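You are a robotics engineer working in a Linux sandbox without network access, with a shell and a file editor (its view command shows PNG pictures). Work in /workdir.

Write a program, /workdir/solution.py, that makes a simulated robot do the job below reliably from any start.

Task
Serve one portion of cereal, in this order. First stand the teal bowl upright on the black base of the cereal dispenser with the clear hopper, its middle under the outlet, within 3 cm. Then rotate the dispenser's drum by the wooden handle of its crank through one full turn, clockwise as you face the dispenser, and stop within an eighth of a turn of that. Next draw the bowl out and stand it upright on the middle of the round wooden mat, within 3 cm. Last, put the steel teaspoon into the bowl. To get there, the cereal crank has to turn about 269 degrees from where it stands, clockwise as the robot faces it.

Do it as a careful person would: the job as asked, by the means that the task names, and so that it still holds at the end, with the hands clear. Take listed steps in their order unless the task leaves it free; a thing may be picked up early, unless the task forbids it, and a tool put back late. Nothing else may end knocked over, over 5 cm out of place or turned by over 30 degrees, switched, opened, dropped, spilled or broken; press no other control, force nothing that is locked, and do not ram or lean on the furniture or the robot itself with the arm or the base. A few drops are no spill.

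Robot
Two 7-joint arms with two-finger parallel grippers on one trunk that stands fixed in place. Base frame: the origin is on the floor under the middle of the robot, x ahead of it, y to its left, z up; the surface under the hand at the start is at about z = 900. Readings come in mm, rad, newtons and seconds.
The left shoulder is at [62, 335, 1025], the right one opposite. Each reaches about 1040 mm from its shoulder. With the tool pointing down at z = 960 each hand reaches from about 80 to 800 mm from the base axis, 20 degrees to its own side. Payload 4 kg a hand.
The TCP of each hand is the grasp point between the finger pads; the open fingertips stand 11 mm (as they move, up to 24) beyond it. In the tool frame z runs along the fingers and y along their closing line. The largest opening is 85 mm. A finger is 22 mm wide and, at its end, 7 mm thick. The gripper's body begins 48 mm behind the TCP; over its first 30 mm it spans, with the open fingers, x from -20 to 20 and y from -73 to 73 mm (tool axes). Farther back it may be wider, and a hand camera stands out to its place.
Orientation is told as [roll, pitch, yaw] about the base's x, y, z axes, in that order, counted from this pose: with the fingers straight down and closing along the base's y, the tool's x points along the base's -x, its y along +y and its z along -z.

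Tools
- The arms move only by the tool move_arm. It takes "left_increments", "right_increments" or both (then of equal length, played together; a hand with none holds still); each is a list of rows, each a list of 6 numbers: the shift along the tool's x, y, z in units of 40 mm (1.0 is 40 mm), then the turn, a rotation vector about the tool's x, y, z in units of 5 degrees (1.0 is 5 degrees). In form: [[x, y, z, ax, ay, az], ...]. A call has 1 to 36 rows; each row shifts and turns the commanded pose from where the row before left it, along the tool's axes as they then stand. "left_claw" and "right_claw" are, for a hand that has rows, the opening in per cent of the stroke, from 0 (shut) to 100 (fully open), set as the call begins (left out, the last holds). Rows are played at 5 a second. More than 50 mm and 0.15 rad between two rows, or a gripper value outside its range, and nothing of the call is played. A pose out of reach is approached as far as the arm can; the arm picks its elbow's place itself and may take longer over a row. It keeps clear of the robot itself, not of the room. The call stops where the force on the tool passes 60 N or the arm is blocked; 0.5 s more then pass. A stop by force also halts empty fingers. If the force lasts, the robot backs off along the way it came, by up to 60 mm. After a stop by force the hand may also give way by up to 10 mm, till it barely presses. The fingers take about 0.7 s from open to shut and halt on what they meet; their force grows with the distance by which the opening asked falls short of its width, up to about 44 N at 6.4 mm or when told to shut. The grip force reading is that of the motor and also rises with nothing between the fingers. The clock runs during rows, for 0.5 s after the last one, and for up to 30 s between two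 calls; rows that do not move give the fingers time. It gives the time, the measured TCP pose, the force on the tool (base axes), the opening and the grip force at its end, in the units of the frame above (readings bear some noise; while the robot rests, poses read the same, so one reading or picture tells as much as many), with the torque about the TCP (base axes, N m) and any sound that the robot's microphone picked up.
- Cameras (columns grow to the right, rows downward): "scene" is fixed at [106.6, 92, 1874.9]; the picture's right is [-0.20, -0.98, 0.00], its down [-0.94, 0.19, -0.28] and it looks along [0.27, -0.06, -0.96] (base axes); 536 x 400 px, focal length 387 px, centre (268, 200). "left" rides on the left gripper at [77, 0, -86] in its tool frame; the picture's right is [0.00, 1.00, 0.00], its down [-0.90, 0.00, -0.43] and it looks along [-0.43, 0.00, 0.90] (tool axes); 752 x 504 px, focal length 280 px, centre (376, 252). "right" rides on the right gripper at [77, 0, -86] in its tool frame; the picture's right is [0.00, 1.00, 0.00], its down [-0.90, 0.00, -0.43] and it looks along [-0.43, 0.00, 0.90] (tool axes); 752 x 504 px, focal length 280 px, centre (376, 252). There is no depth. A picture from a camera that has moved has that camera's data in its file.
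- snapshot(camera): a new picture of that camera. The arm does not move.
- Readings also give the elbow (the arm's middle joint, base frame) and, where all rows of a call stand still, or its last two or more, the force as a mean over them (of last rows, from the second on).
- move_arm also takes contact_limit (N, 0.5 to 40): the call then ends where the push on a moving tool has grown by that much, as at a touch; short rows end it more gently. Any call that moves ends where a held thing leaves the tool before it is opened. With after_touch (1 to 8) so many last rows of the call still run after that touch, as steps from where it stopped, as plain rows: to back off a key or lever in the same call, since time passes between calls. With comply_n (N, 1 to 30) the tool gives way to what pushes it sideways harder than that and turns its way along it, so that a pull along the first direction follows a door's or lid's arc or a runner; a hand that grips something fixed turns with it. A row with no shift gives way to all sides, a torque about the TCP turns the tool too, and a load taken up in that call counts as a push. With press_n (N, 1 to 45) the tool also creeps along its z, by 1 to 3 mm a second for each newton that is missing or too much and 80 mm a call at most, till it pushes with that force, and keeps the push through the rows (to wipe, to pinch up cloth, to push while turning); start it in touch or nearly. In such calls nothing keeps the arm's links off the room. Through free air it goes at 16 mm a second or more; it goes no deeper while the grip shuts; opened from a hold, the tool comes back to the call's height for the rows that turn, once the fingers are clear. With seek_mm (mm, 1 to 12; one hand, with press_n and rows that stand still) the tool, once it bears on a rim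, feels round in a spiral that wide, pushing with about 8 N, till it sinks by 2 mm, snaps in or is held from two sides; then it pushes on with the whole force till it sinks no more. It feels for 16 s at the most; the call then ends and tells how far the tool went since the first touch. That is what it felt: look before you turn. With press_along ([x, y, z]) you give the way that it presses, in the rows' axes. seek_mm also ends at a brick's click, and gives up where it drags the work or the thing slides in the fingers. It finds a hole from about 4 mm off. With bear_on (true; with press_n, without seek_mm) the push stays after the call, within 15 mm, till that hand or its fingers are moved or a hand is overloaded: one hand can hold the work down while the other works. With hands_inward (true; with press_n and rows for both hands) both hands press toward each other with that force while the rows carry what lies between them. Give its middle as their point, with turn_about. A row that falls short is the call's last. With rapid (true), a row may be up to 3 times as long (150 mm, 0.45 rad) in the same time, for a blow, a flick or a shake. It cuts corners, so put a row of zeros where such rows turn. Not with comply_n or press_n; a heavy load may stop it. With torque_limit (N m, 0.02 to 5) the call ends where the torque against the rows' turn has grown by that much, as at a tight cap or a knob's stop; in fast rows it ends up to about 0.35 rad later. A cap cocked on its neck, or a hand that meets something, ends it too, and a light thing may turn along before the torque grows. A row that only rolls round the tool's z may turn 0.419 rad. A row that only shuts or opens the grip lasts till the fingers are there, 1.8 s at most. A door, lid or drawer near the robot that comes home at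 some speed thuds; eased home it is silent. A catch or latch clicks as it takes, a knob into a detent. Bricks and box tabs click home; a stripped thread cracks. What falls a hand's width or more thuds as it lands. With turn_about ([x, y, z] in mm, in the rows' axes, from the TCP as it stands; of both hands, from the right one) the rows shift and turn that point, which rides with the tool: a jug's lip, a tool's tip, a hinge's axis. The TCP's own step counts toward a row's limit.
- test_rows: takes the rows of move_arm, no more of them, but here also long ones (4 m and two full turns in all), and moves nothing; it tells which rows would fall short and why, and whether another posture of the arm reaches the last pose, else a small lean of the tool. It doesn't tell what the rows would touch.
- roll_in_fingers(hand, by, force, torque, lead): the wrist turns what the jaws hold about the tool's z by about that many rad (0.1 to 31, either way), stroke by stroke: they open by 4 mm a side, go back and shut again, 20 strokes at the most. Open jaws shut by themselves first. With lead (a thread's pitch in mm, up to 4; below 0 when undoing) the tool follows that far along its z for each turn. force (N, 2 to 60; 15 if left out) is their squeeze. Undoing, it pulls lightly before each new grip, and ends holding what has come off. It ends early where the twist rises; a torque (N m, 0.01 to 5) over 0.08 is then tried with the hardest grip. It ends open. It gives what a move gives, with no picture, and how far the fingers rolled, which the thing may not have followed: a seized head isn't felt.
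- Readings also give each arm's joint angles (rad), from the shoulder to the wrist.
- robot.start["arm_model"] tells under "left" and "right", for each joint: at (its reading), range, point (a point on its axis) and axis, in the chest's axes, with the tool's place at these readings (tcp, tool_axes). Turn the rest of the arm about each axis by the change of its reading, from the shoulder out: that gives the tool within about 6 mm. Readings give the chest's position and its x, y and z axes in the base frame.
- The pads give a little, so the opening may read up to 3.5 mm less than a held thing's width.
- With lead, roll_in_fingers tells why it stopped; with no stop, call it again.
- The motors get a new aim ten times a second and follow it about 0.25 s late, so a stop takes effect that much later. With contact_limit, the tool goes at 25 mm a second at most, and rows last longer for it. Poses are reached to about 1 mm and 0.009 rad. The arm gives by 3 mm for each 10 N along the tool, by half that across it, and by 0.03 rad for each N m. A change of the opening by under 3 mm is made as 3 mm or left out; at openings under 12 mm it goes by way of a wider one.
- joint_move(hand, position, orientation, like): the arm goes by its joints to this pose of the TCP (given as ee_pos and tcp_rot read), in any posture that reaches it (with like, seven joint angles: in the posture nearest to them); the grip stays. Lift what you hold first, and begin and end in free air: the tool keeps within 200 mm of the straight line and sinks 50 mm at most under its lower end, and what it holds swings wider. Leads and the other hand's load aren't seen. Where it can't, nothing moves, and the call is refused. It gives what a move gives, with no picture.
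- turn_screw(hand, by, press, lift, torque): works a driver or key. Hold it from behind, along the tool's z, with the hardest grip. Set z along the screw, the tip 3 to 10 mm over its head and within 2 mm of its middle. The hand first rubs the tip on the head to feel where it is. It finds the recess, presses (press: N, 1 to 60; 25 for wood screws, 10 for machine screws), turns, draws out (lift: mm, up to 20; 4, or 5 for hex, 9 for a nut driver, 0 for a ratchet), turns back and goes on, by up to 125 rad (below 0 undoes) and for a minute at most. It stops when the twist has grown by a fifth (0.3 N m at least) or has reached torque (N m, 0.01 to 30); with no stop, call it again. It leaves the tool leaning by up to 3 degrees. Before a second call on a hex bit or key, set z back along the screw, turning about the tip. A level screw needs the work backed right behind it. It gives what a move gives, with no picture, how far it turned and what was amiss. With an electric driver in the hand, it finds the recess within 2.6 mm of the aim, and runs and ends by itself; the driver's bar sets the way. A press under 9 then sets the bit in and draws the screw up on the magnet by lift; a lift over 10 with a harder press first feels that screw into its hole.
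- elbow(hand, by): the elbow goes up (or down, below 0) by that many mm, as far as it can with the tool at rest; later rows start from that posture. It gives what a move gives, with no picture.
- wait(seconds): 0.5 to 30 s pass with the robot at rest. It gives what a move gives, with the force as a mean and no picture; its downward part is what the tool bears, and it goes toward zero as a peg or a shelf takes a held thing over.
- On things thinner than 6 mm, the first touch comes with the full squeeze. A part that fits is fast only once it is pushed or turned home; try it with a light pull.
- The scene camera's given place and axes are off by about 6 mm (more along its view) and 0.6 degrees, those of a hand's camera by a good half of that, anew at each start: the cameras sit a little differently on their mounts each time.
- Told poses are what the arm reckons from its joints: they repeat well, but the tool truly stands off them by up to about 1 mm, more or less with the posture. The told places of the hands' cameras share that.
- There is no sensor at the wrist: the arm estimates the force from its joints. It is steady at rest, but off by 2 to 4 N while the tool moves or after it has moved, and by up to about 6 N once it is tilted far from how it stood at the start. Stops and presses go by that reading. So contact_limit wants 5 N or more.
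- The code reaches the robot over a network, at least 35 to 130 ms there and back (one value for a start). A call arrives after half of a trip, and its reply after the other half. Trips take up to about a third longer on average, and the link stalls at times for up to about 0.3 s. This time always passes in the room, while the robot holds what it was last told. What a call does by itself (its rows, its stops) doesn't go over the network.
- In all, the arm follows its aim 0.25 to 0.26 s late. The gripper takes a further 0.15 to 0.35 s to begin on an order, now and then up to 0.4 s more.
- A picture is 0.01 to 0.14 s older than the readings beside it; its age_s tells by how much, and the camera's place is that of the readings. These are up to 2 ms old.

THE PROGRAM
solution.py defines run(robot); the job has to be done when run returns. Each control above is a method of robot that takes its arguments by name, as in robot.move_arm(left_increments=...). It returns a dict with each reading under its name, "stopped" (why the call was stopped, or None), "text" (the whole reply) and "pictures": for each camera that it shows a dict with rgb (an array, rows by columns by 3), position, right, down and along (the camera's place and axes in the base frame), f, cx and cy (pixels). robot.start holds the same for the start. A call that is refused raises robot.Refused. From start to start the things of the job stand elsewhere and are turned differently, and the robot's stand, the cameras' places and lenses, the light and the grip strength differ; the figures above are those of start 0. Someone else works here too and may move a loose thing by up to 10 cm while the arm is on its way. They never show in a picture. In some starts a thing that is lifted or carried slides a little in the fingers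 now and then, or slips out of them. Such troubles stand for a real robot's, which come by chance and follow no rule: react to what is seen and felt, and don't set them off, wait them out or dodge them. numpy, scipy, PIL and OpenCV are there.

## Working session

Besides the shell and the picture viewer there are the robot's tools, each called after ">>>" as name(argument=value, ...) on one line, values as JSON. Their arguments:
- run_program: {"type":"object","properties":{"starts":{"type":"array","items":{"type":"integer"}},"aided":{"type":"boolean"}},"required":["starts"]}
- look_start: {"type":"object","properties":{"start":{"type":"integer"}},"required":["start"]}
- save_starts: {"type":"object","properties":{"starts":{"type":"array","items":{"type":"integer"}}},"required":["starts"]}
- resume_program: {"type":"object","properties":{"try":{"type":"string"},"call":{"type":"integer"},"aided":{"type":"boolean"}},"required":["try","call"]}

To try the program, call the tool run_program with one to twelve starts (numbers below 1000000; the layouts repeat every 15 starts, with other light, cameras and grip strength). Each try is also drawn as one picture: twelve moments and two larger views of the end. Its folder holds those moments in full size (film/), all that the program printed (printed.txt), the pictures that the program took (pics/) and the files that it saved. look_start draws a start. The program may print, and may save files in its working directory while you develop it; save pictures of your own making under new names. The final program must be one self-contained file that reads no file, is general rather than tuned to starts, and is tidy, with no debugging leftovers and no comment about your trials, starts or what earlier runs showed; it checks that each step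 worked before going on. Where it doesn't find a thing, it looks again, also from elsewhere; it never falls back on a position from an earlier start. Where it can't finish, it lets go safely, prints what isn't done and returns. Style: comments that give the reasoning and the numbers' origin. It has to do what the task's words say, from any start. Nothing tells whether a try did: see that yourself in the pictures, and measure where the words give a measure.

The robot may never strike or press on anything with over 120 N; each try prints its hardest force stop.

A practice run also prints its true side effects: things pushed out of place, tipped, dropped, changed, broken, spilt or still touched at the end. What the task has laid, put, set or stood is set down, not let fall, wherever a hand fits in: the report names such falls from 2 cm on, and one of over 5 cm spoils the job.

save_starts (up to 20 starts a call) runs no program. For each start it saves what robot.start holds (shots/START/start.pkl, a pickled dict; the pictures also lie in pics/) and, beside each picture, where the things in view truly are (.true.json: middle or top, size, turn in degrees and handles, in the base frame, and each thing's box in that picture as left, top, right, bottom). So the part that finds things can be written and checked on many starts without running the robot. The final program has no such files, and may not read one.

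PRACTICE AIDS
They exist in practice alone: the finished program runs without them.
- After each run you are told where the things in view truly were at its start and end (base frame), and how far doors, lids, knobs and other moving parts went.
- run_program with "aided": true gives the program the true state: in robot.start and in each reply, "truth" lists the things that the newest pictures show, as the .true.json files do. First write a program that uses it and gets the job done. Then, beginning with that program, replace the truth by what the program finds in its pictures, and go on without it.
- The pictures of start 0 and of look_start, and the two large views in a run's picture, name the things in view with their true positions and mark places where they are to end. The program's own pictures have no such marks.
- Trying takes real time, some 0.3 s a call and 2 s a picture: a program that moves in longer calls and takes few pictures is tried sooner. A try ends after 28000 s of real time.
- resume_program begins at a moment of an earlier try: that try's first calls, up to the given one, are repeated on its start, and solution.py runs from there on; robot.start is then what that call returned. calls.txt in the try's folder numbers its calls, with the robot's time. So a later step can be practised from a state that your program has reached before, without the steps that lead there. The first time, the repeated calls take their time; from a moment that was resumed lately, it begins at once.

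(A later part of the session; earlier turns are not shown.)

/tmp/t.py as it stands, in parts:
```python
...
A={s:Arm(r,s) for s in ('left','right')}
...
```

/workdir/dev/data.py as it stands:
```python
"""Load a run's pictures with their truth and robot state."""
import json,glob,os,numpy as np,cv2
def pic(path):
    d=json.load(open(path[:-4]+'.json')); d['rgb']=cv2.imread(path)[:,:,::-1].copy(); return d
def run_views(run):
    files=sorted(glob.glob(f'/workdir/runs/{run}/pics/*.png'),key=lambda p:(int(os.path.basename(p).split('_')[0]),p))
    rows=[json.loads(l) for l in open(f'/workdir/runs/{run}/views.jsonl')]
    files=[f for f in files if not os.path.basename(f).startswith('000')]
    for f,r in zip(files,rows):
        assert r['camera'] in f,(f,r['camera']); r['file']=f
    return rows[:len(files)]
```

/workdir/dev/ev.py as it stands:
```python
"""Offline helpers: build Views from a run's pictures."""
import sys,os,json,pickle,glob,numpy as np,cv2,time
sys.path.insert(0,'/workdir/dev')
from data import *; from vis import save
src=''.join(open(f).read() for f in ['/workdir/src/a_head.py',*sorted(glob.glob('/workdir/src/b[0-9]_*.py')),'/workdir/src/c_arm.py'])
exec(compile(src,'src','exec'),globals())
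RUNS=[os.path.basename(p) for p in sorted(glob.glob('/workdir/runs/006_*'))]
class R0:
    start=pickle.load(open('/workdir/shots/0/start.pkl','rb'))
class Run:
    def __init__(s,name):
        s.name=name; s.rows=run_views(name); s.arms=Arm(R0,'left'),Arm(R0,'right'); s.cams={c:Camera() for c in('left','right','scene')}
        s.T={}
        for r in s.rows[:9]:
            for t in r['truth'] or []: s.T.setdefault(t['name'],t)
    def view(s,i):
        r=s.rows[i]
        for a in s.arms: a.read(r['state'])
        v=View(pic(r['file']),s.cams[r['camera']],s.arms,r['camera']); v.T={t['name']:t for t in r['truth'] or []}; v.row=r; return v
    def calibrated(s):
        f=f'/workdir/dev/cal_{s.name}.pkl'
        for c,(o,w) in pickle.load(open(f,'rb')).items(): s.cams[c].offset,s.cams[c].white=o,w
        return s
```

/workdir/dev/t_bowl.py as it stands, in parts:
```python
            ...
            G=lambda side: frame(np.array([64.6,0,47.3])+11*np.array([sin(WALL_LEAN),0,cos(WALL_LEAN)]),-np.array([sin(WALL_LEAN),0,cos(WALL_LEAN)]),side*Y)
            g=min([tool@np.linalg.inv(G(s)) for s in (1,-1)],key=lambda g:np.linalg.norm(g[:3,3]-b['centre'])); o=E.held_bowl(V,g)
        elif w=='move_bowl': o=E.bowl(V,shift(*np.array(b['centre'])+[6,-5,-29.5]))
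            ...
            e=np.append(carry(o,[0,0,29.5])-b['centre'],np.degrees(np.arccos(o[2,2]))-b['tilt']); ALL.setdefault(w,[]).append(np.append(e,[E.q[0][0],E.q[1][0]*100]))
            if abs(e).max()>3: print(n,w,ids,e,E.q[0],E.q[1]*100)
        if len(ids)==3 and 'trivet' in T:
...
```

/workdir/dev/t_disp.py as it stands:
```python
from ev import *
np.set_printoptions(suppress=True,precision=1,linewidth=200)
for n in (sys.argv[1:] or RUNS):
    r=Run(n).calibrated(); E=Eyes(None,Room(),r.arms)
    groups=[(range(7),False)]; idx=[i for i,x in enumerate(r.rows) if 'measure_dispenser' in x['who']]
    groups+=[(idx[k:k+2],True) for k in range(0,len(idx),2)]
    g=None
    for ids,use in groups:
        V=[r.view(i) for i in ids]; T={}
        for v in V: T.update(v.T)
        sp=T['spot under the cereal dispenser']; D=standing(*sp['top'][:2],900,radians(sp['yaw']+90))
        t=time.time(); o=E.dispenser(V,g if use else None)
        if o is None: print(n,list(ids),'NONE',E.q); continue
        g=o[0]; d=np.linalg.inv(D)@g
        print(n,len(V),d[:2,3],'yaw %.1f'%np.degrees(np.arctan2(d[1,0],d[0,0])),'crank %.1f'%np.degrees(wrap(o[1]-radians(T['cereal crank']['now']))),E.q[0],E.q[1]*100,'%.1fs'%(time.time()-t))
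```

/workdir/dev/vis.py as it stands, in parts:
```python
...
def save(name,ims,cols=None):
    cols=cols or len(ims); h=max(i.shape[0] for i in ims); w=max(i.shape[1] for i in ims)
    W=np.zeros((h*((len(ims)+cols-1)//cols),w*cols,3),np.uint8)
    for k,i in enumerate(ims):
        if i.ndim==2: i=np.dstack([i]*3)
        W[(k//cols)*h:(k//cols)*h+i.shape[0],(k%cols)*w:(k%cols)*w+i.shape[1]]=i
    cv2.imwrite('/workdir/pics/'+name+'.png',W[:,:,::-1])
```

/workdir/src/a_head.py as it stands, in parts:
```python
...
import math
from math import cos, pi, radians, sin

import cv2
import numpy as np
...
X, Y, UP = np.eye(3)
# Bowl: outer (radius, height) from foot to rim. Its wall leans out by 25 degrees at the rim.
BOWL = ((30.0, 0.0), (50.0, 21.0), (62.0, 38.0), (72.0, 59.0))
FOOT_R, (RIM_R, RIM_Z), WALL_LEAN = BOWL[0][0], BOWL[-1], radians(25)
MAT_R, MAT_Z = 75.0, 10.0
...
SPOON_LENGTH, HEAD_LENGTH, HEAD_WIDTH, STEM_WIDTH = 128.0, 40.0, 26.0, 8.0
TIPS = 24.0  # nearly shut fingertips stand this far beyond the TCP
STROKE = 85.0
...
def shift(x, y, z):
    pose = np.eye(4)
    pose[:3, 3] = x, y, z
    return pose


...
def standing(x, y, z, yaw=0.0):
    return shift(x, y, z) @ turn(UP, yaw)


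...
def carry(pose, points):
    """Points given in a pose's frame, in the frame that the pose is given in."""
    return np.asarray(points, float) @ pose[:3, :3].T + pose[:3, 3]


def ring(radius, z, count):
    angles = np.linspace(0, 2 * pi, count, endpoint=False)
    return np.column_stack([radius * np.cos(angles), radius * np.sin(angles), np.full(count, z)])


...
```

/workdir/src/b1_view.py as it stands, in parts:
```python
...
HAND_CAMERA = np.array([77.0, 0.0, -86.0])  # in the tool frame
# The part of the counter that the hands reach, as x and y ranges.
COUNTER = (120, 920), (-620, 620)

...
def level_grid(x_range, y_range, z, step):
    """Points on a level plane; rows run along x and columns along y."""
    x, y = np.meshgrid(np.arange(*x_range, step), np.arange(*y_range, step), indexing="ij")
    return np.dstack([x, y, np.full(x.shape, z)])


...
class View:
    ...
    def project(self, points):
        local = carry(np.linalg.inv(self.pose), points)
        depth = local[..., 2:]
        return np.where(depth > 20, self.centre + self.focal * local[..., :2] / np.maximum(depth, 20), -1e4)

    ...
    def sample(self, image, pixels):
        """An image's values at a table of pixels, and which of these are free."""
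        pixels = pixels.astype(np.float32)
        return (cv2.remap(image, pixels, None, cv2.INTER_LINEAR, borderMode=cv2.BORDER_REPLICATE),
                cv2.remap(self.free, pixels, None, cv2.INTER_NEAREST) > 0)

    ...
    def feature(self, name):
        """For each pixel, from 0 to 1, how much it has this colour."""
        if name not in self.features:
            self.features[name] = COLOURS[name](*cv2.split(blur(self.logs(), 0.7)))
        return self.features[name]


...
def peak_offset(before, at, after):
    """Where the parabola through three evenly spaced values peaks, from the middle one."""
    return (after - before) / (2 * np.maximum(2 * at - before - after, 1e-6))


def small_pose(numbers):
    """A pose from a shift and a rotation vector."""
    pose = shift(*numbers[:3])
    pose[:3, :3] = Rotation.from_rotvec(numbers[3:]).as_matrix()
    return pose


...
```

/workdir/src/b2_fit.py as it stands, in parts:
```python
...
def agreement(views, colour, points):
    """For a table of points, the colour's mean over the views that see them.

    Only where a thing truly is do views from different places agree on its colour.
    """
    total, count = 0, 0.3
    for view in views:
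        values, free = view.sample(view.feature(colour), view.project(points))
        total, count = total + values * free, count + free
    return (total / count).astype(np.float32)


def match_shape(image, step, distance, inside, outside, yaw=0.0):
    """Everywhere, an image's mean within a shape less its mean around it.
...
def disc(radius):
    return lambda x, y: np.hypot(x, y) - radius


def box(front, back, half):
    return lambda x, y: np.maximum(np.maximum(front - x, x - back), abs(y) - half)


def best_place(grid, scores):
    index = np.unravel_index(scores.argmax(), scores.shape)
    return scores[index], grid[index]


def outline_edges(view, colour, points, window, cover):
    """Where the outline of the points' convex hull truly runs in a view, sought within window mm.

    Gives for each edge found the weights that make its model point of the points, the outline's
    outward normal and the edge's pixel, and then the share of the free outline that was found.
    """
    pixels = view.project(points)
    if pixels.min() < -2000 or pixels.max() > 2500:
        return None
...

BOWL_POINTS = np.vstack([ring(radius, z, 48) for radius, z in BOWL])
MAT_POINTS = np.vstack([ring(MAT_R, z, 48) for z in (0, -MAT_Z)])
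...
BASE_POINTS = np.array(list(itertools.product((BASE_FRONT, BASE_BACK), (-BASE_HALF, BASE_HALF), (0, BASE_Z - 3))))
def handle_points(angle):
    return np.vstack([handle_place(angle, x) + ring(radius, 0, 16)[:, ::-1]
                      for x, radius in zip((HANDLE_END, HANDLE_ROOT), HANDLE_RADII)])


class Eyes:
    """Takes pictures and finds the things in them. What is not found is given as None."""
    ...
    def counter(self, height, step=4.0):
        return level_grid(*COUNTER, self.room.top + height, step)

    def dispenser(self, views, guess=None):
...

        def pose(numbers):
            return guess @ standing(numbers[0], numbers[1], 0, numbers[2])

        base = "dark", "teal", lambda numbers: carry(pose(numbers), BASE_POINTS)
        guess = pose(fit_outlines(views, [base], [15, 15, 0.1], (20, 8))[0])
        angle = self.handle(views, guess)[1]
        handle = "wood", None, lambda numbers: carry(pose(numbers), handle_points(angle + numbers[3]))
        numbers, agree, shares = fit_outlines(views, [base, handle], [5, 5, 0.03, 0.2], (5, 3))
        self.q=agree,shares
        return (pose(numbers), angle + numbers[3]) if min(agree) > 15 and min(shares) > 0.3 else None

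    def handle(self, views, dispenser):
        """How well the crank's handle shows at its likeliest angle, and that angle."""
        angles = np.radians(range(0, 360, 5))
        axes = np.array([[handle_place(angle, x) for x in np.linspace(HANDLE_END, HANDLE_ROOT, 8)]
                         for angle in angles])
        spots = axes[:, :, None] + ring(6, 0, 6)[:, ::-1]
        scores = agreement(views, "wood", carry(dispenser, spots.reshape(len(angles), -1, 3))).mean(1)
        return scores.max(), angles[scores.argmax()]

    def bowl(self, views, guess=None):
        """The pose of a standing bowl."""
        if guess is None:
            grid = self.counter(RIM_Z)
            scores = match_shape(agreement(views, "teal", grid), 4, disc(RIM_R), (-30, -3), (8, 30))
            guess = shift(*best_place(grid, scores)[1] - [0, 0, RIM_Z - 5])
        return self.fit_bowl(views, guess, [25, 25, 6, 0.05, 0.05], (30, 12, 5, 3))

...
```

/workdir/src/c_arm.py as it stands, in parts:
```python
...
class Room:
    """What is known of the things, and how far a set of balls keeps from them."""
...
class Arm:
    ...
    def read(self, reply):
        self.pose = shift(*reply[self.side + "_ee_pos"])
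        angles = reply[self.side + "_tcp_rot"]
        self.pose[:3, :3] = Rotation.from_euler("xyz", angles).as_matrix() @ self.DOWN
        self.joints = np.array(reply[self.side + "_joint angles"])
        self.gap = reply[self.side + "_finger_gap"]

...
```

View /workdir/pics/m.png

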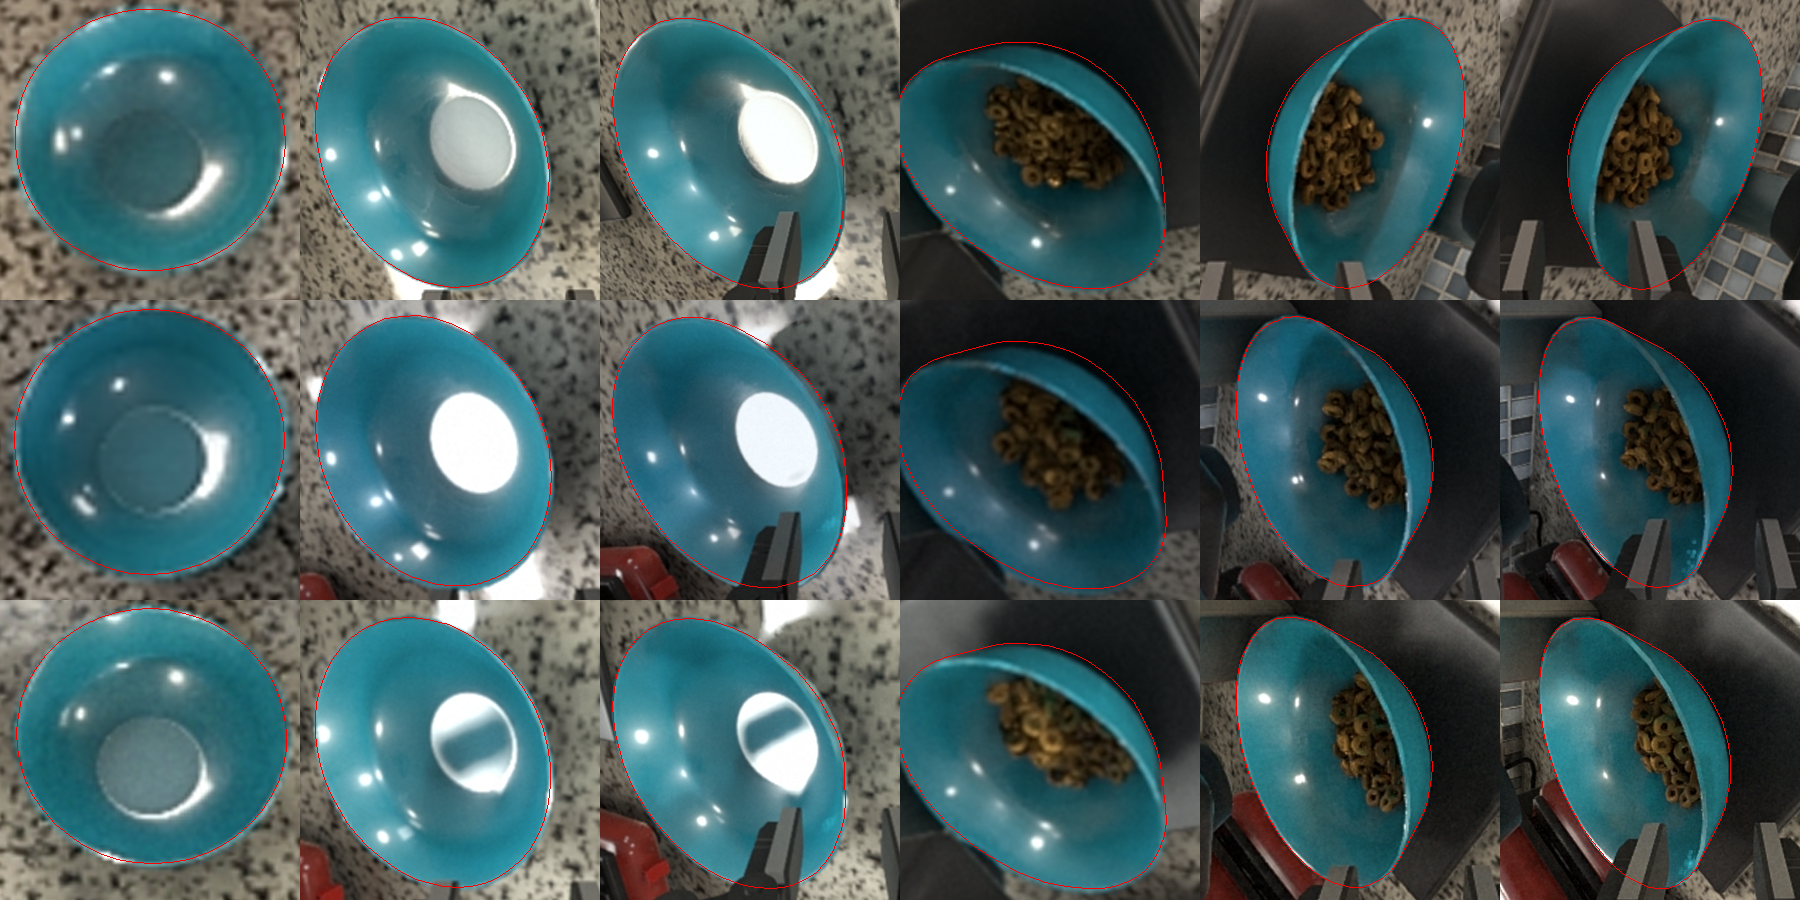

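```bash
cd /workdir; python3 - <<'E'
s=open('src/b2_fit.py').read()
a=s.index("def outline_edges"); b=s.index("BOWL_POINTS =")
s=s[:a]+'''class Part(NamedTuple):
    """A convex part of a thing, for fitting its outline."""

    colour: str
    points: Callable  # from the fit's numbers to points whose hull the part is
    cover: str = ""  # colour of what may hide it
    trusted: int = 1000  # the outline counts only where it runs through so many first points


def outline_edges(view, part, points, window):
    """Where a part's outline truly runs in a view, sought within window mm of where it is expected.

    Gives, for the edges found, the weights that make their model points of the part's points, their
    outward normals and their pixels; then the number of stations at which an edge was sought.
    """
    pixels = view.project(points)
    if pixels.min() < -2000 or pixels.max() > 2500:
        return None
    corners = cv2.convexHull(pixels.astype(np.float32), returnPoints=False)[:, 0]
    sides = np.roll(pixels[corners], -1, 0) - pixels[corners]
    lengths = np.linalg.norm(sides, axis=1)
    ends = np.cumsum(lengths)
    stations = np.arange(0.5, ends[-1], max(3, ends[-1] / 120))
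    side, rows = np.searchsorted(ends, stations), np.arange(len(stations))
    first, second = corners[side], corners[(side + 1) % len(corners)]
    # Half-way in the picture lies, in space, toward the nearer end.
    depths = carry(np.linalg.inv(view.pose), points)[:, 2]
    rest = (ends[side] - stations) / lengths[side]
    share = rest / depths[first] / (rest / depths[first] + (1 - rest) / depths[second])
    weights = np.zeros((len(stations), len(points)))
    weights[rows, first], weights[rows, second] = share, 1 - share
    places, along = view.project(weights @ points), sides[side] / lengths[side, None]
    normals = along[:, ::-1] * [1, -1]

    reach = 2 + int(window * view.focal / depths.mean())
    offsets = np.arange(-reach - 3, reach + 4)
    # Each profile across the outline is a mean of five, which evens out the counter's speckles.
    table = (places[:, None, None] + offsets[:, None, None] * normals[:, None, None]
             + np.linspace(-3, 3, 5)[:, None] * along[:, None, None]).reshape(len(rows), -1, 2)
    values, free = view.sample(view.feature(part.colour), table)
    if part.cover:
        free &= view.sample(view.feature(part.cover), table)[0] < 0.2
    free[weights[:, :part.trusted].sum(1) < 0.8] = False
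    profiles, free = values.reshape(len(rows), -1, 5).mean(2), free.reshape(len(rows), -1, 5).all(2)
    drops = cv2.filter2D(profiles, -1, np.array([[0.3, 0.4, 0.3, 0, -0.3, -0.4, -0.3]]))[:, 3:-3]
    free = cv2.erode(free.astype(np.uint8), np.ones((1, 7), np.uint8))[:, 3:-3] > 0
    # Of two edges alike, the nearer is taken.
    best = (drops * free * (1 - 0.4 * (offsets[3:-3] / reach) ** 2)).argmax(1)
    inner = np.clip(best, 1, 2 * reach - 1)
    found = (best == inner) & (drops[rows, best] > 0.17) & free[rows, inner - 1] & free[rows, inner + 1]
    moved = best - reach + np.clip(peak_offset(*(drops[rows, inner + k] for k in (-1, 0, 1))), -1, 1)
    return weights[found], normals[found], (places + moved[:, None] * normals)[found], free[:, reach].sum()


def fit_outlines(views, parts, spreads, windows):
    """The numbers that bring the parts' outlines onto the pictures' edges, in ever narrower windows.

    The numbers start at 0 and are expected within their spreads. The result is None unless each
    part has 15 edges, and 40 % of those sought, within 1.5 pixels.
    """
    scaled = np.zeros(len(spreads))
    for window in windows:
        found = [(index, view, *edges) for index, part in enumerate(parts) for view in views
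                 if (edges := outline_edges(view, part, part.points(scaled * spreads), window))]

        def misses(scaled):
            models = [part.points(scaled * spreads) for part in parts]
            return [((view.project(weights @ models[index]) - pixels) * normals).sum(1)
                    for index, view, weights, normals, pixels, _ in found]

        def misfit(scaled):
            # The arc tangent caps what a wrong edge can pull. The spreads settle what the
            # pictures leave open; they count double, as neighbouring edges err alike.
            cap = max(0.7, window / 4)
            return np.concatenate([*(cap * np.arctan(miss / cap) for miss in misses(scaled)), 2 * scaled])

        scaled = least_squares(misfit, scaled, max_nfev=15).x
    close, sought = np.zeros((2, len(parts)))
    for (index, *_, count), miss in zip(found, misses(scaled)):
        close[index] += (abs(miss) < 1.5).sum()
        sought[index] += count
    fit_outlines.q=close,close/np.maximum(sought,1)
    return scaled * spreads if (close >= np.maximum(15, 0.4 * sought)).all() else None


'''+s[b:]
s=s.replace("BOWL_POINTS = np.vstack([ring(radius, z, 48) for radius, z in BOWL])","""# The bowl's colour ends 1.3 mm inside its rounded lip. Its lower wall mirrors the counter, so only
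# the rim's edge can be trusted.
BOWL_POINTS = np.vstack([ring(RIM_R - 1.3, RIM_Z - 1.3, 64)] + [ring(radius, z, 48) for radius, z in BOWL[:-1]])""")
a=s.index("        def pose(numbers):\n            return guess @ standing"); b=s.index("    def handle(self")
s=s[:a]+'''        def pose(numbers):
            return guess @ standing(numbers[0], numbers[1], 0, numbers[2])

        base = Part("dark", lambda numbers: carry(pose(numbers), BASE_POINTS), cover="teal")
        numbers = fit_outlines(views, [base], [15, 15, 0.1], (20, 8, 4))
        if numbers is None:
            return None
        guess = pose(numbers)
        angle = self.handle(views, guess)[1]
        handle = Part("wood", lambda numbers: carry(pose(numbers), handle_points(angle + numbers[3])))
        numbers = fit_outlines(views, [base, handle], [5, 5, 0.03, 0.2], (5, 3))
        return None if numbers is None else (pose(numbers), angle + numbers[3])

'''+s[b:]
a=s.index("        return self.fit_bowl(views, guess, [25")
s=s[:a]+'''        return self.fit_bowl(views, guess, guess @ shift(0, 0, RIM_Z), [25, 25, 6, 0.03, 0.03, 0], (30, 12, 5, 3))

    def held_bowl(self, views, guess, tool):
        """The pose of a bowl in the fingers, where it can slide and swing only between the pads."""
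        return self.fit_bowl(views, guess, tool @ shift(0, 0, 11), [4, 1, 5, 0.05, 0.15, 0.05], (20, 8, 3, 2))

    def fit_bowl(self, views, guess, pivot, spreads, windows):
        def pose(numbers):
            return pivot @ small_pose(numbers) @ np.linalg.inv(pivot) @ guess

        rim = Part("teal", lambda numbers: carry(pose(numbers), BOWL_POINTS), trusted=64)
        numbers = fit_outlines(views, [rim], spreads, windows)
        return None if numbers is None else pose(numbers)

    def mat(self, views, guess=None):
        """The middle of the mat's top."""
        if guess is None:
            grid = self.counter(MAT_Z)
            scores = match_shape(agreement(views, "wood", grid), 4, disc(MAT_R), (-75, -3), (5, 30))
            guess = best_place(grid, scores)[1]
        edge = Part("wood", lambda numbers: MAT_POINTS + guess + [*numbers, 0], cover="teal")
        numbers = fit_outlines(views, [edge], [20, 20], (15, 6, 3))
        return None if numbers is None else guess + [*numbers, 0]


'''
open('src/b2_fit.py','w').write(s)
s=open('src/a_head.py').read()
s=s.replace("from math import cos, pi, radians, sin\n","from math import cos, pi, radians, sin\nfrom typing import Callable, NamedTuple\n")
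s=s.replace("(50.0, 21.0), (62.0, 38.0)","(52.0, 18.0), (63.0, 38.0)")
open('src/a_head.py','w').write(s)
E
cd dev; sed -i 's/E\.q/fit_outlines.q/g; s/E.held_bowl(V,g)/E.held_bowl(V,g,tool)/; s/abs(e).max()>3/abs(e).max()>4.5/' t_bowl.py t_disp.py; python3 t_bowl.py | cut -c7- | tail -50
```

```text
art20 look_at [7, 8] [ 1.3 -7.3  3.5  0.1] [35.] [92.1]
art21 mat find [9, 10, 11] NONE (array([6.]), array([0.3]))
t 35 mean [  0.9  -0.1  -0.8   1.1 116.3  75.4] sd [ 1.1  1.5  1.2  0.4 41.8  8.5] min [35.  59.7]
9 mean [-0.1 -0.5 -1.9  0.6 89.4 69.6] sd [ 2.   1.4  1.   0.3 30.2 15. ] min [52.  47.7]
 mean [ -0.4   0.2   0.    0.  166.9  96.1] sd [ 0.8  1.1  0.   0.  53.2 11.1] min [17. 58.]
owl 38 mean [-0.3  0.   0.4  0.7 61.3 92. ] sd [ 1.3  1.   1.4  0.4 16.   5.4] min [22.  82.7]
n_hand 54 mean [ 0.6 -0.1  0.3  0.1 44.3 90.7] sd [1.  0.8 1.  0.5 4.7 8.7] min [35.  73.5]
mat 8 mean [  0.1  -0.2  -2.7   0.5 154.2  90.2] sd [ 0.8  0.8  1.1  0.4 27.3  4.2] min [115.   80.5]
der 26 mean [ 0.1 -0.8  0.   0.  61.  91.2] sd [ 1.1  1.1  0.   0.  11.9  6. ] min [45.  76.9]
into_bowl 18 mean [  0.1  -0.2  -2.5   0.5 146.8  87.7] sd [ 0.8  0.5  1.3  0.4 27.5  5.2] min [106.   80.3]
```

```bash
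cd /workdir; sed -i 's/and 40 % of those sought/and a third of those sought/; s/np.maximum(15, 0.4 \* sought)/np.maximum(15, sought \/ 3)/' src/b2_fit.py; cd dev; cat > t_obs.py <<'E'
from ev import *
np.set_printoptions(suppress=True,precision=1,linewidth=200)
ims=[];A=[]
for n in RUNS:
    r=Run(n).calibrated(); E=Eyes(None,Room(),r.arms); V=[r.view(i) for i in range(min(9,len(r.rows)))]; T=r.T
    yaw=radians(T['spot under the cereal dispenser']['yaw']+90)
    grid=level_grid((120,1000),(-800,700),1192,4); blue=agreement(V,'blue',grid)
    sc,p=best_place(grid,match_shape(blue,4,disc(108),(-8,8),(20,50)))
    C=standing(*T['crock spigot']['pivot'][:2],900,yaw)@shift(160,0,0)
    g2=grid-[0,0,180]; red=agreement(V,'red',g2); sc2,p2=best_place(g2,match_shape(red,4,box(-115,115,150),(-50,-4),(4,40),yaw))
    P=standing(*T['sandwich press plate']['handles'][0][:2],900,yaw)@shift(160,0,0)
    pts=lambda p: carry(P,np.vstack([ring(25+p[6],z,16)+[x,y,0] for x in(-90+p[0],90+p[1]) for y in(-125+p[2],125+p[3]) for z in(15+p[4],105+p[5])]))
    o=fit_outlines(V,[Part('red',pts)],[10,10,10,10,8,8,8],(20,10,5,3))
    print(n[-2:],'crock %.2f'%sc,carry(np.linalg.inv(C),p)[:2],'press %.2f'%sc2,carry(np.linalg.inv(P),p2)[:2],o,fit_outlines.q[1]*100)
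    if o is not None: A.append(o)
    ims.append((np.dstack([red,0*red,blue])*255).astype(np.uint8)[::-1,::-1])
    if n[-2:] in('17','25','21'):
        for v in V[:2]+V[4:5]:
            a=v.rgb.copy(); cv2.polylines(a,[cv2.convexHull(np.int32(v.project(pts(o if o is not None else np.zeros(7)))))],True,(0,255,0)); ims.append(cv2.resize(a,(375,250),interpolation=cv2.INTER_AREA))
print(np.median(A,0)); save('m',ims,5)
E
python3 t_obs.py
```

```text
16 crock 0.46 [ 304. -388.] press 0.66 [-1. -8.] [ 2.7  8.1 -4.5  1.8  1.5  7.9 -6. ] [86.2]
17 crock 0.23 [ 204. -296.] press 0.70 [0. 0.] [ 3.8  6.1 -2.3  2.9  0.9  7.2 -3.9] [77.5]
18 crock 0.15 [-6. -4.] press 0.67 [2. 0.] [ 7.3  8.5 -2.7  2.6 -0.1  7.9 -3.1] [73.9]
20 crock 0.18 [0. 4.] press 0.65 [-1. -4.] [ 3.7  5.3 -2.1  1.2  0.3  6.3 -3.3] [88.6]Traceback (most recent call last):
  File "/workdir/dev/t_obs.py", line 11, in <module>
    P=standing(*T['sandwich press plate']['handles'][0][:2],900,yaw)@shift(160,0,0)
                ~^^^^^^^^^^^^^^^^^^^^^^^^
KeyError: 'sandwich press plate'
```

View /workdir/pics/m.png

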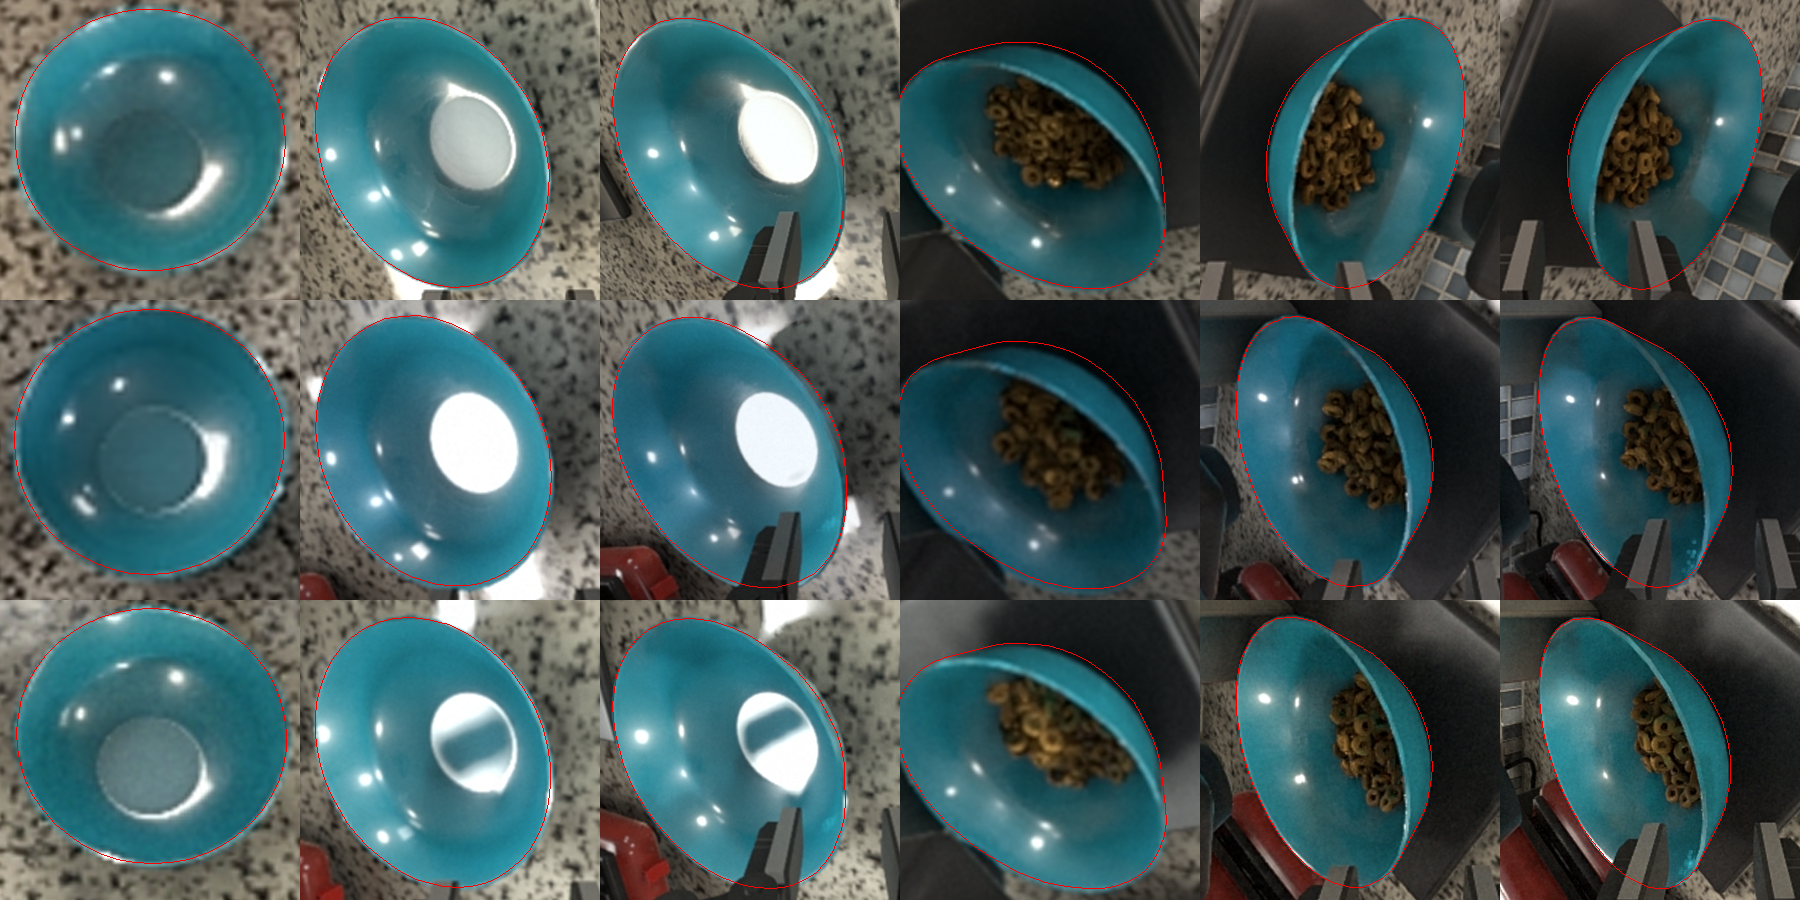

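```bash
cd /workdir; python3 - <<'E'
s=open('src/b2_fit.py').read()
s=s.replace("total, count = 0, 0.3","total = count = 0").replace("return (total / count).astype(np.float32)","return (total / np.maximum(count, 0.6 * len(views))).astype(np.float32)")
s=s.replace('''    Only where a thing truly is do views from different places agree on its colour.
''','''    Only where a thing truly is do views from different places agree on its colour. A point that
    only a few views see counts for less.
''')
open('src/b2_fit.py','w').write(s)
s=open('dev/t_obs.py').read()
s=s.replace("P=standing(*T['sandwich press plate']['handles'][0][:2],900,yaw)@shift(160,0,0)","P=standing(*T['sandwich press plate']['handles'][0][:2],900,yaw)@shift(160,0,0) if 'sandwich press plate' in T else C@shift(4,680,0)")
open('dev/t_obs.py','w').write(s)
E
cd dev; python3 t_obs.py
```

```text
16 crock 0.19 [-4.  0.] press 0.48 [ -1. -24.] [ 2.7  8.1 -4.5  1.8  1.5  7.9 -6. ] [86.2]
17 crock 0.10 [-4.  0.] press 0.62 [ 0. -4.] [ 3.8  6.1 -2.3  2.9  0.9  7.2 -3.9] [77.5]
18 crock 0.09 [-6. -4.] press 0.60 [-2. -8.] [ 7.3  8.5 -2.7  2.6 -0.1  7.9 -3.1] [73.9]
20 crock 0.09 [-4.  0.] press 0.64 [-1. -4.] [ 3.7  5.3 -2.1  1.2  0.3  6.3 -3.3] [88.6]
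21 crock 0.13 [-3.7  0.7] press 0.23 [-152.  -167.3] [-26.7 -20.6  -1.1   8.2  -1.5   5.2  -4.6] [75.9]
22 crock 0.04 [-140.  904.] press 0.68 [-1.  0.] [ 3.   7.4 -3.2  2.8  2.2  6.7 -4.5] [83.5]
23 crock 0.10 [ 230. -238.] press 0.69 [-6. -6.] [ 2.8  8.4 -3.6  3.3  0.6  5.6 -5.5] [82.9]
24 crock 0.10 [-12.   0.] press 0.56 [-5. -4.] [ 2.7  4.9 -3.7  1.5  1.8  7.8 -4.3] [77.6]
25 crock 0.05 [-6.  2.] press 0.65 [-3. -2.] [ 2.8  6.3 -4.3  2.4  2.5  6.7 -5.1] [84.9]
26 crock 0.10 [-6. -6.] press 0.67 [ 2. -2.] [ 4.6 12.3 -4.1  5.4  0.8  7.3 -5.6] [77.9]
27 crock 0.08 [-64.  34.] press 0.63 [-32.  -2.] [ -5.6 -20.1  -2.2   4.5   0.8   5.5  -3.4] [65.]
29 crock 0.16 [-32.   0.] press 0.53 [-36.  -8.] [-25.9 -22.   -1.1   0.9   0.7   5.8  -2.8] [73.9]
[ 2.8  6.2 -3.   2.7  0.8  6.7 -4.4]
```

View /workdir/pics/m.png

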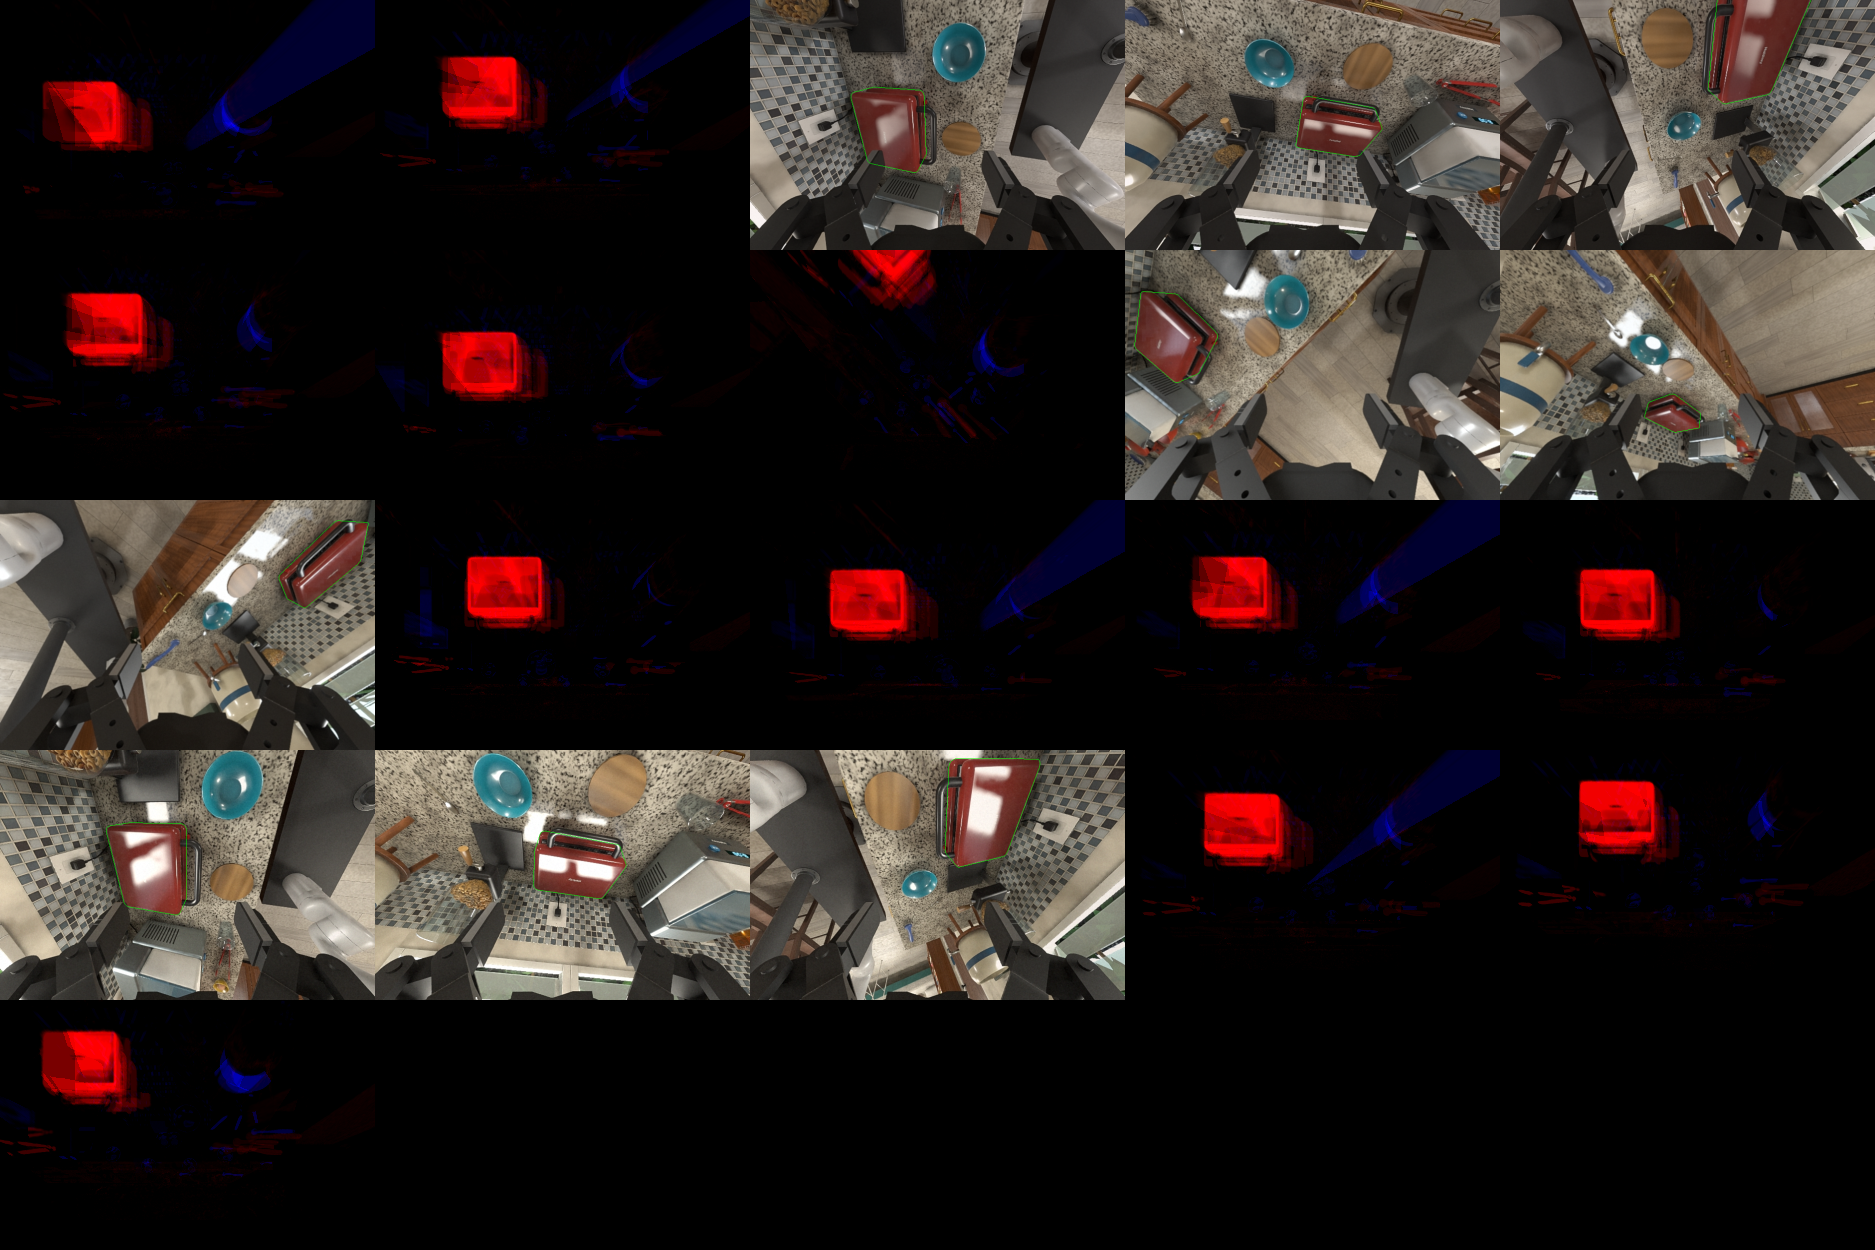

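```bash
cd /workdir; cat >> src/b2_fit.py <<'E'
    def crock(self, views, yaw):
        """The pose of the water crock, an obstacle, told by the blue band round its belly."""
        def scores(grid):
            total = 0
            for view in views:
                toward = view.pose[:3, 3] - grid
                for angle in np.arctan2(toward[..., 1], toward[..., 0]) + np.linspace(-1, 1, 7)[:, None, None]:
                    band = grid + CROCK_R * np.dstack([np.cos(angle), np.sin(angle), 0 * angle])
                    (on, free), (above, _), (below, _) = (
                        view.sample(view.feature("blue"), view.project(band + height * UP)) for height in (0, 24, -24))
                    total = total + free * (on - above - below) / 7
            return total

        grid = self.counter(CROCK_BAND_Z, 10)
        x, y, z = best_place(grid, scores(grid))[1]
        grid = level_grid((x - 15, x + 15), (y - 15, y + 15), z, 2)
        score, (x, y, _) = best_place(grid, scores(grid))
        self.q=score
        return standing(x, y, self.room.top, yaw) if score > 0.8 else None

    def press(self, views, yaw):
        """The pose of the red sandwich press, an obstacle, taken as a box with rounded corners."""
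        grid = self.counter(112)
        scores = match_shape(agreement(views, "red", grid), 4, box(-115, 115, 150), (-50, -4), (4, 40), yaw)
        guess = standing(*best_place(grid, scores)[1][:2], self.room.top, yaw)
        corners = np.vstack([ring(21, z, 16) + [x, y, 0] for x in (-87, 96) for y in (-128, 128) for z in (16, 112)])
        body = Part("red", lambda numbers: carry(guess @ standing(numbers[0], numbers[1], 0, numbers[2]), corners))
        numbers = fit_outlines(views, [body], [30, 30, 0.1], (40, 15, 6, 3))
        return None if numbers is None else guess @ standing(numbers[0], numbers[1], 0, numbers[2])

E
python3 - <<'E'
s=open('src/b2_fit.py').read()
s=s.replace("        return None if numbers is None else guess + [*numbers, 0]\n\n\n","        return None if numbers is None else guess + [*numbers, 0]\n\n")
open('src/b2_fit.py','w').write(s)
s=open('src/a_head.py').read()
s=s.replace("TIPS = 24.0","CROCK_R, CROCK_BAND_Z = 106.0, 292.0  # the water crock beside the dispenser, at its blue band\nTIPS = 24.0")
open('src/a_head.py','w').write(s)
s=open('src/b1_view.py').read()
s=s.replace("COUNTER = (120, 920), (-620, 620)","COUNTER = (120, 1100), (-700, 620)").replace("# The part of the counter that the hands reach, as x and y ranges.","# The part of the counter that the hands may come near, as x and y ranges.")
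open('src/b1_view.py','w').write(s)
E
cd dev; cat > t_obs.py <<'E'
from ev import *
np.set_printoptions(suppress=True,precision=1,linewidth=200)
for n in RUNS:
    r=Run(n).calibrated(); E=Eyes(None,Room(),r.arms); V=[r.view(i) for i in range(min(9,len(r.rows)))]; T=r.T
    yaw=radians(T['spot under the cereal dispenser']['yaw']+90)
    C=standing(*T['crock spigot']['pivot'][:2],900,yaw)@shift(160,0,0)
    P=standing(*T['sandwich press plate']['handles'][0][:2],900,yaw)@shift(160,0,0) if 'sandwich press plate' in T else C@shift(4,680,0)
    t=time.time(); c=E.crock(V,yaw); p=E.press(V,yaw)
    print(n[-2:],'crock %.2f'%E.q,c if c is None else (np.linalg.inv(C)@c)[:2,3],'press',p if p is None else ((np.linalg.inv(P)@p)[:2,3],round(np.degrees((np.linalg.inv(P)@p)[1,0]),1)),fit_outlines.q[1]*100,'sandwich press plate' in T,C[:2,3],'%.1fs'%(time.time()-t))
    if n[-2:] in('27','29'): print(T['crock spigot'],T.get('sandwich press plate'))
E
python3 t_obs.py
```

```text
16 crock 3.83 [-1.  1.] press (array([1.7, 0.4]), np.float64(-0.1)) [85.] True [ 580. -300.] 0.4s
17 crock 2.00 [1. 3.] press (array([0.5, 0.6]), np.float64(0.2)) [78.1] True [ 680. -400.] 0.3s
18 crock 1.91 [ 1. -1.] press (array([ 3.9, -0.4]), np.float64(-0.3)) [74.5] True [ 730. -400.] 0.3s
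20 crock 1.81 [1. 1.] press (array([-0.3, -0.4]), np.float64(0.1)) [86.9] True [ 580. -400.] 0.3s
21 crock 2.67 [-0.9 -0.7] press (array([-30.4,   0.7]), np.float64(-0.1)) [75.] False [ 622.1 -339.1] 0.3s
22 crock 0.79 None press (array([ 0.9, -0.1]), np.float64(0.1)) [83.5] True [ 680. -500.] 0.2s
23 crock 1.53 [-1.  1.] press (array([ 0.3, -0.1]), np.float64(0.3)) [77.3] True [ 630. -450.] 0.3s
24 crock 2.06 [-1.  1.] press (array([ 0. , -0.1]), np.float64(-0.2)) [78.8] True [ 680. -400.] 0.3s
25 crock 1.00 [-9.  5.] press (array([ 0.6, -0.2]), np.float64(-0.2)) [74.8] True [ 630. -450.] 0.3s
26 crock 2.12 [-5. -3.] press (array([4.1, 0.7]), np.float64(-0.4)) [77.1] True [ 730. -450.] 0.3s
27 crock 1.32 [-1.  1.] press (array([-28.8,   0.8]), np.float64(-0.1)) [71.7] False [ 780. -450.] 0.3s
{'name': 'crock spigot', 'centre': [619.0, -450.0, 1128.0], 'handles': [[619.0, -450.0, 1138.0]], 'moves': 'turns', 'axis': [0.0, -1.0, 0.0], 'pivot': [620.0, -450.0, 1107.0], 'now': 0.0, 'shut_open': [0.0, 70.0]} None
29 crock 1.95 [-33.   3.] press (array([-29.8,   0.4]), np.float64(0.2)) [75.9] False [ 780. -300.] 0.3s
{'name': 'crock spigot', 'centre': [619.0, -300.0, 1128.0], 'handles': [[619.0, -300.0, 1138.0]], 'moves': 'turns', 'axis': [0.0, -1.0, 0.0], 'pivot': [620.0, -300.0, 1107.0], 'now': 0.0, 'shut_open': [0.0, 70.0]} None
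```

```bash
cd /workdir/dev; cat > t_x.py <<'E'
from ev import *
ims=[]
for n in ['006_start22','006_start29','006_start25']:
    r=Run(n).calibrated(); V=[r.view(i) for i in range(7)]; T=r.T
    C=standing(*T['crock spigot']['pivot'][:2],900,0)@shift(160,0,0)
    for v in V:
        a=v.rgb.copy(); a[v.free==0]//=2; f=v.feature('blue'); a[f>.5]=(255,0,255)
        for p in v.project(carry(C,ring(106,292,40))): cv2.circle(a,tuple(np.int32(p).tolist()),2,(0,255,0),-1)
        ims.append(cv2.resize(a,(376,252),interpolation=cv2.INTER_AREA))
save('m',ims,5)
E
python3 t_x.py
```

```text
(no output)
```

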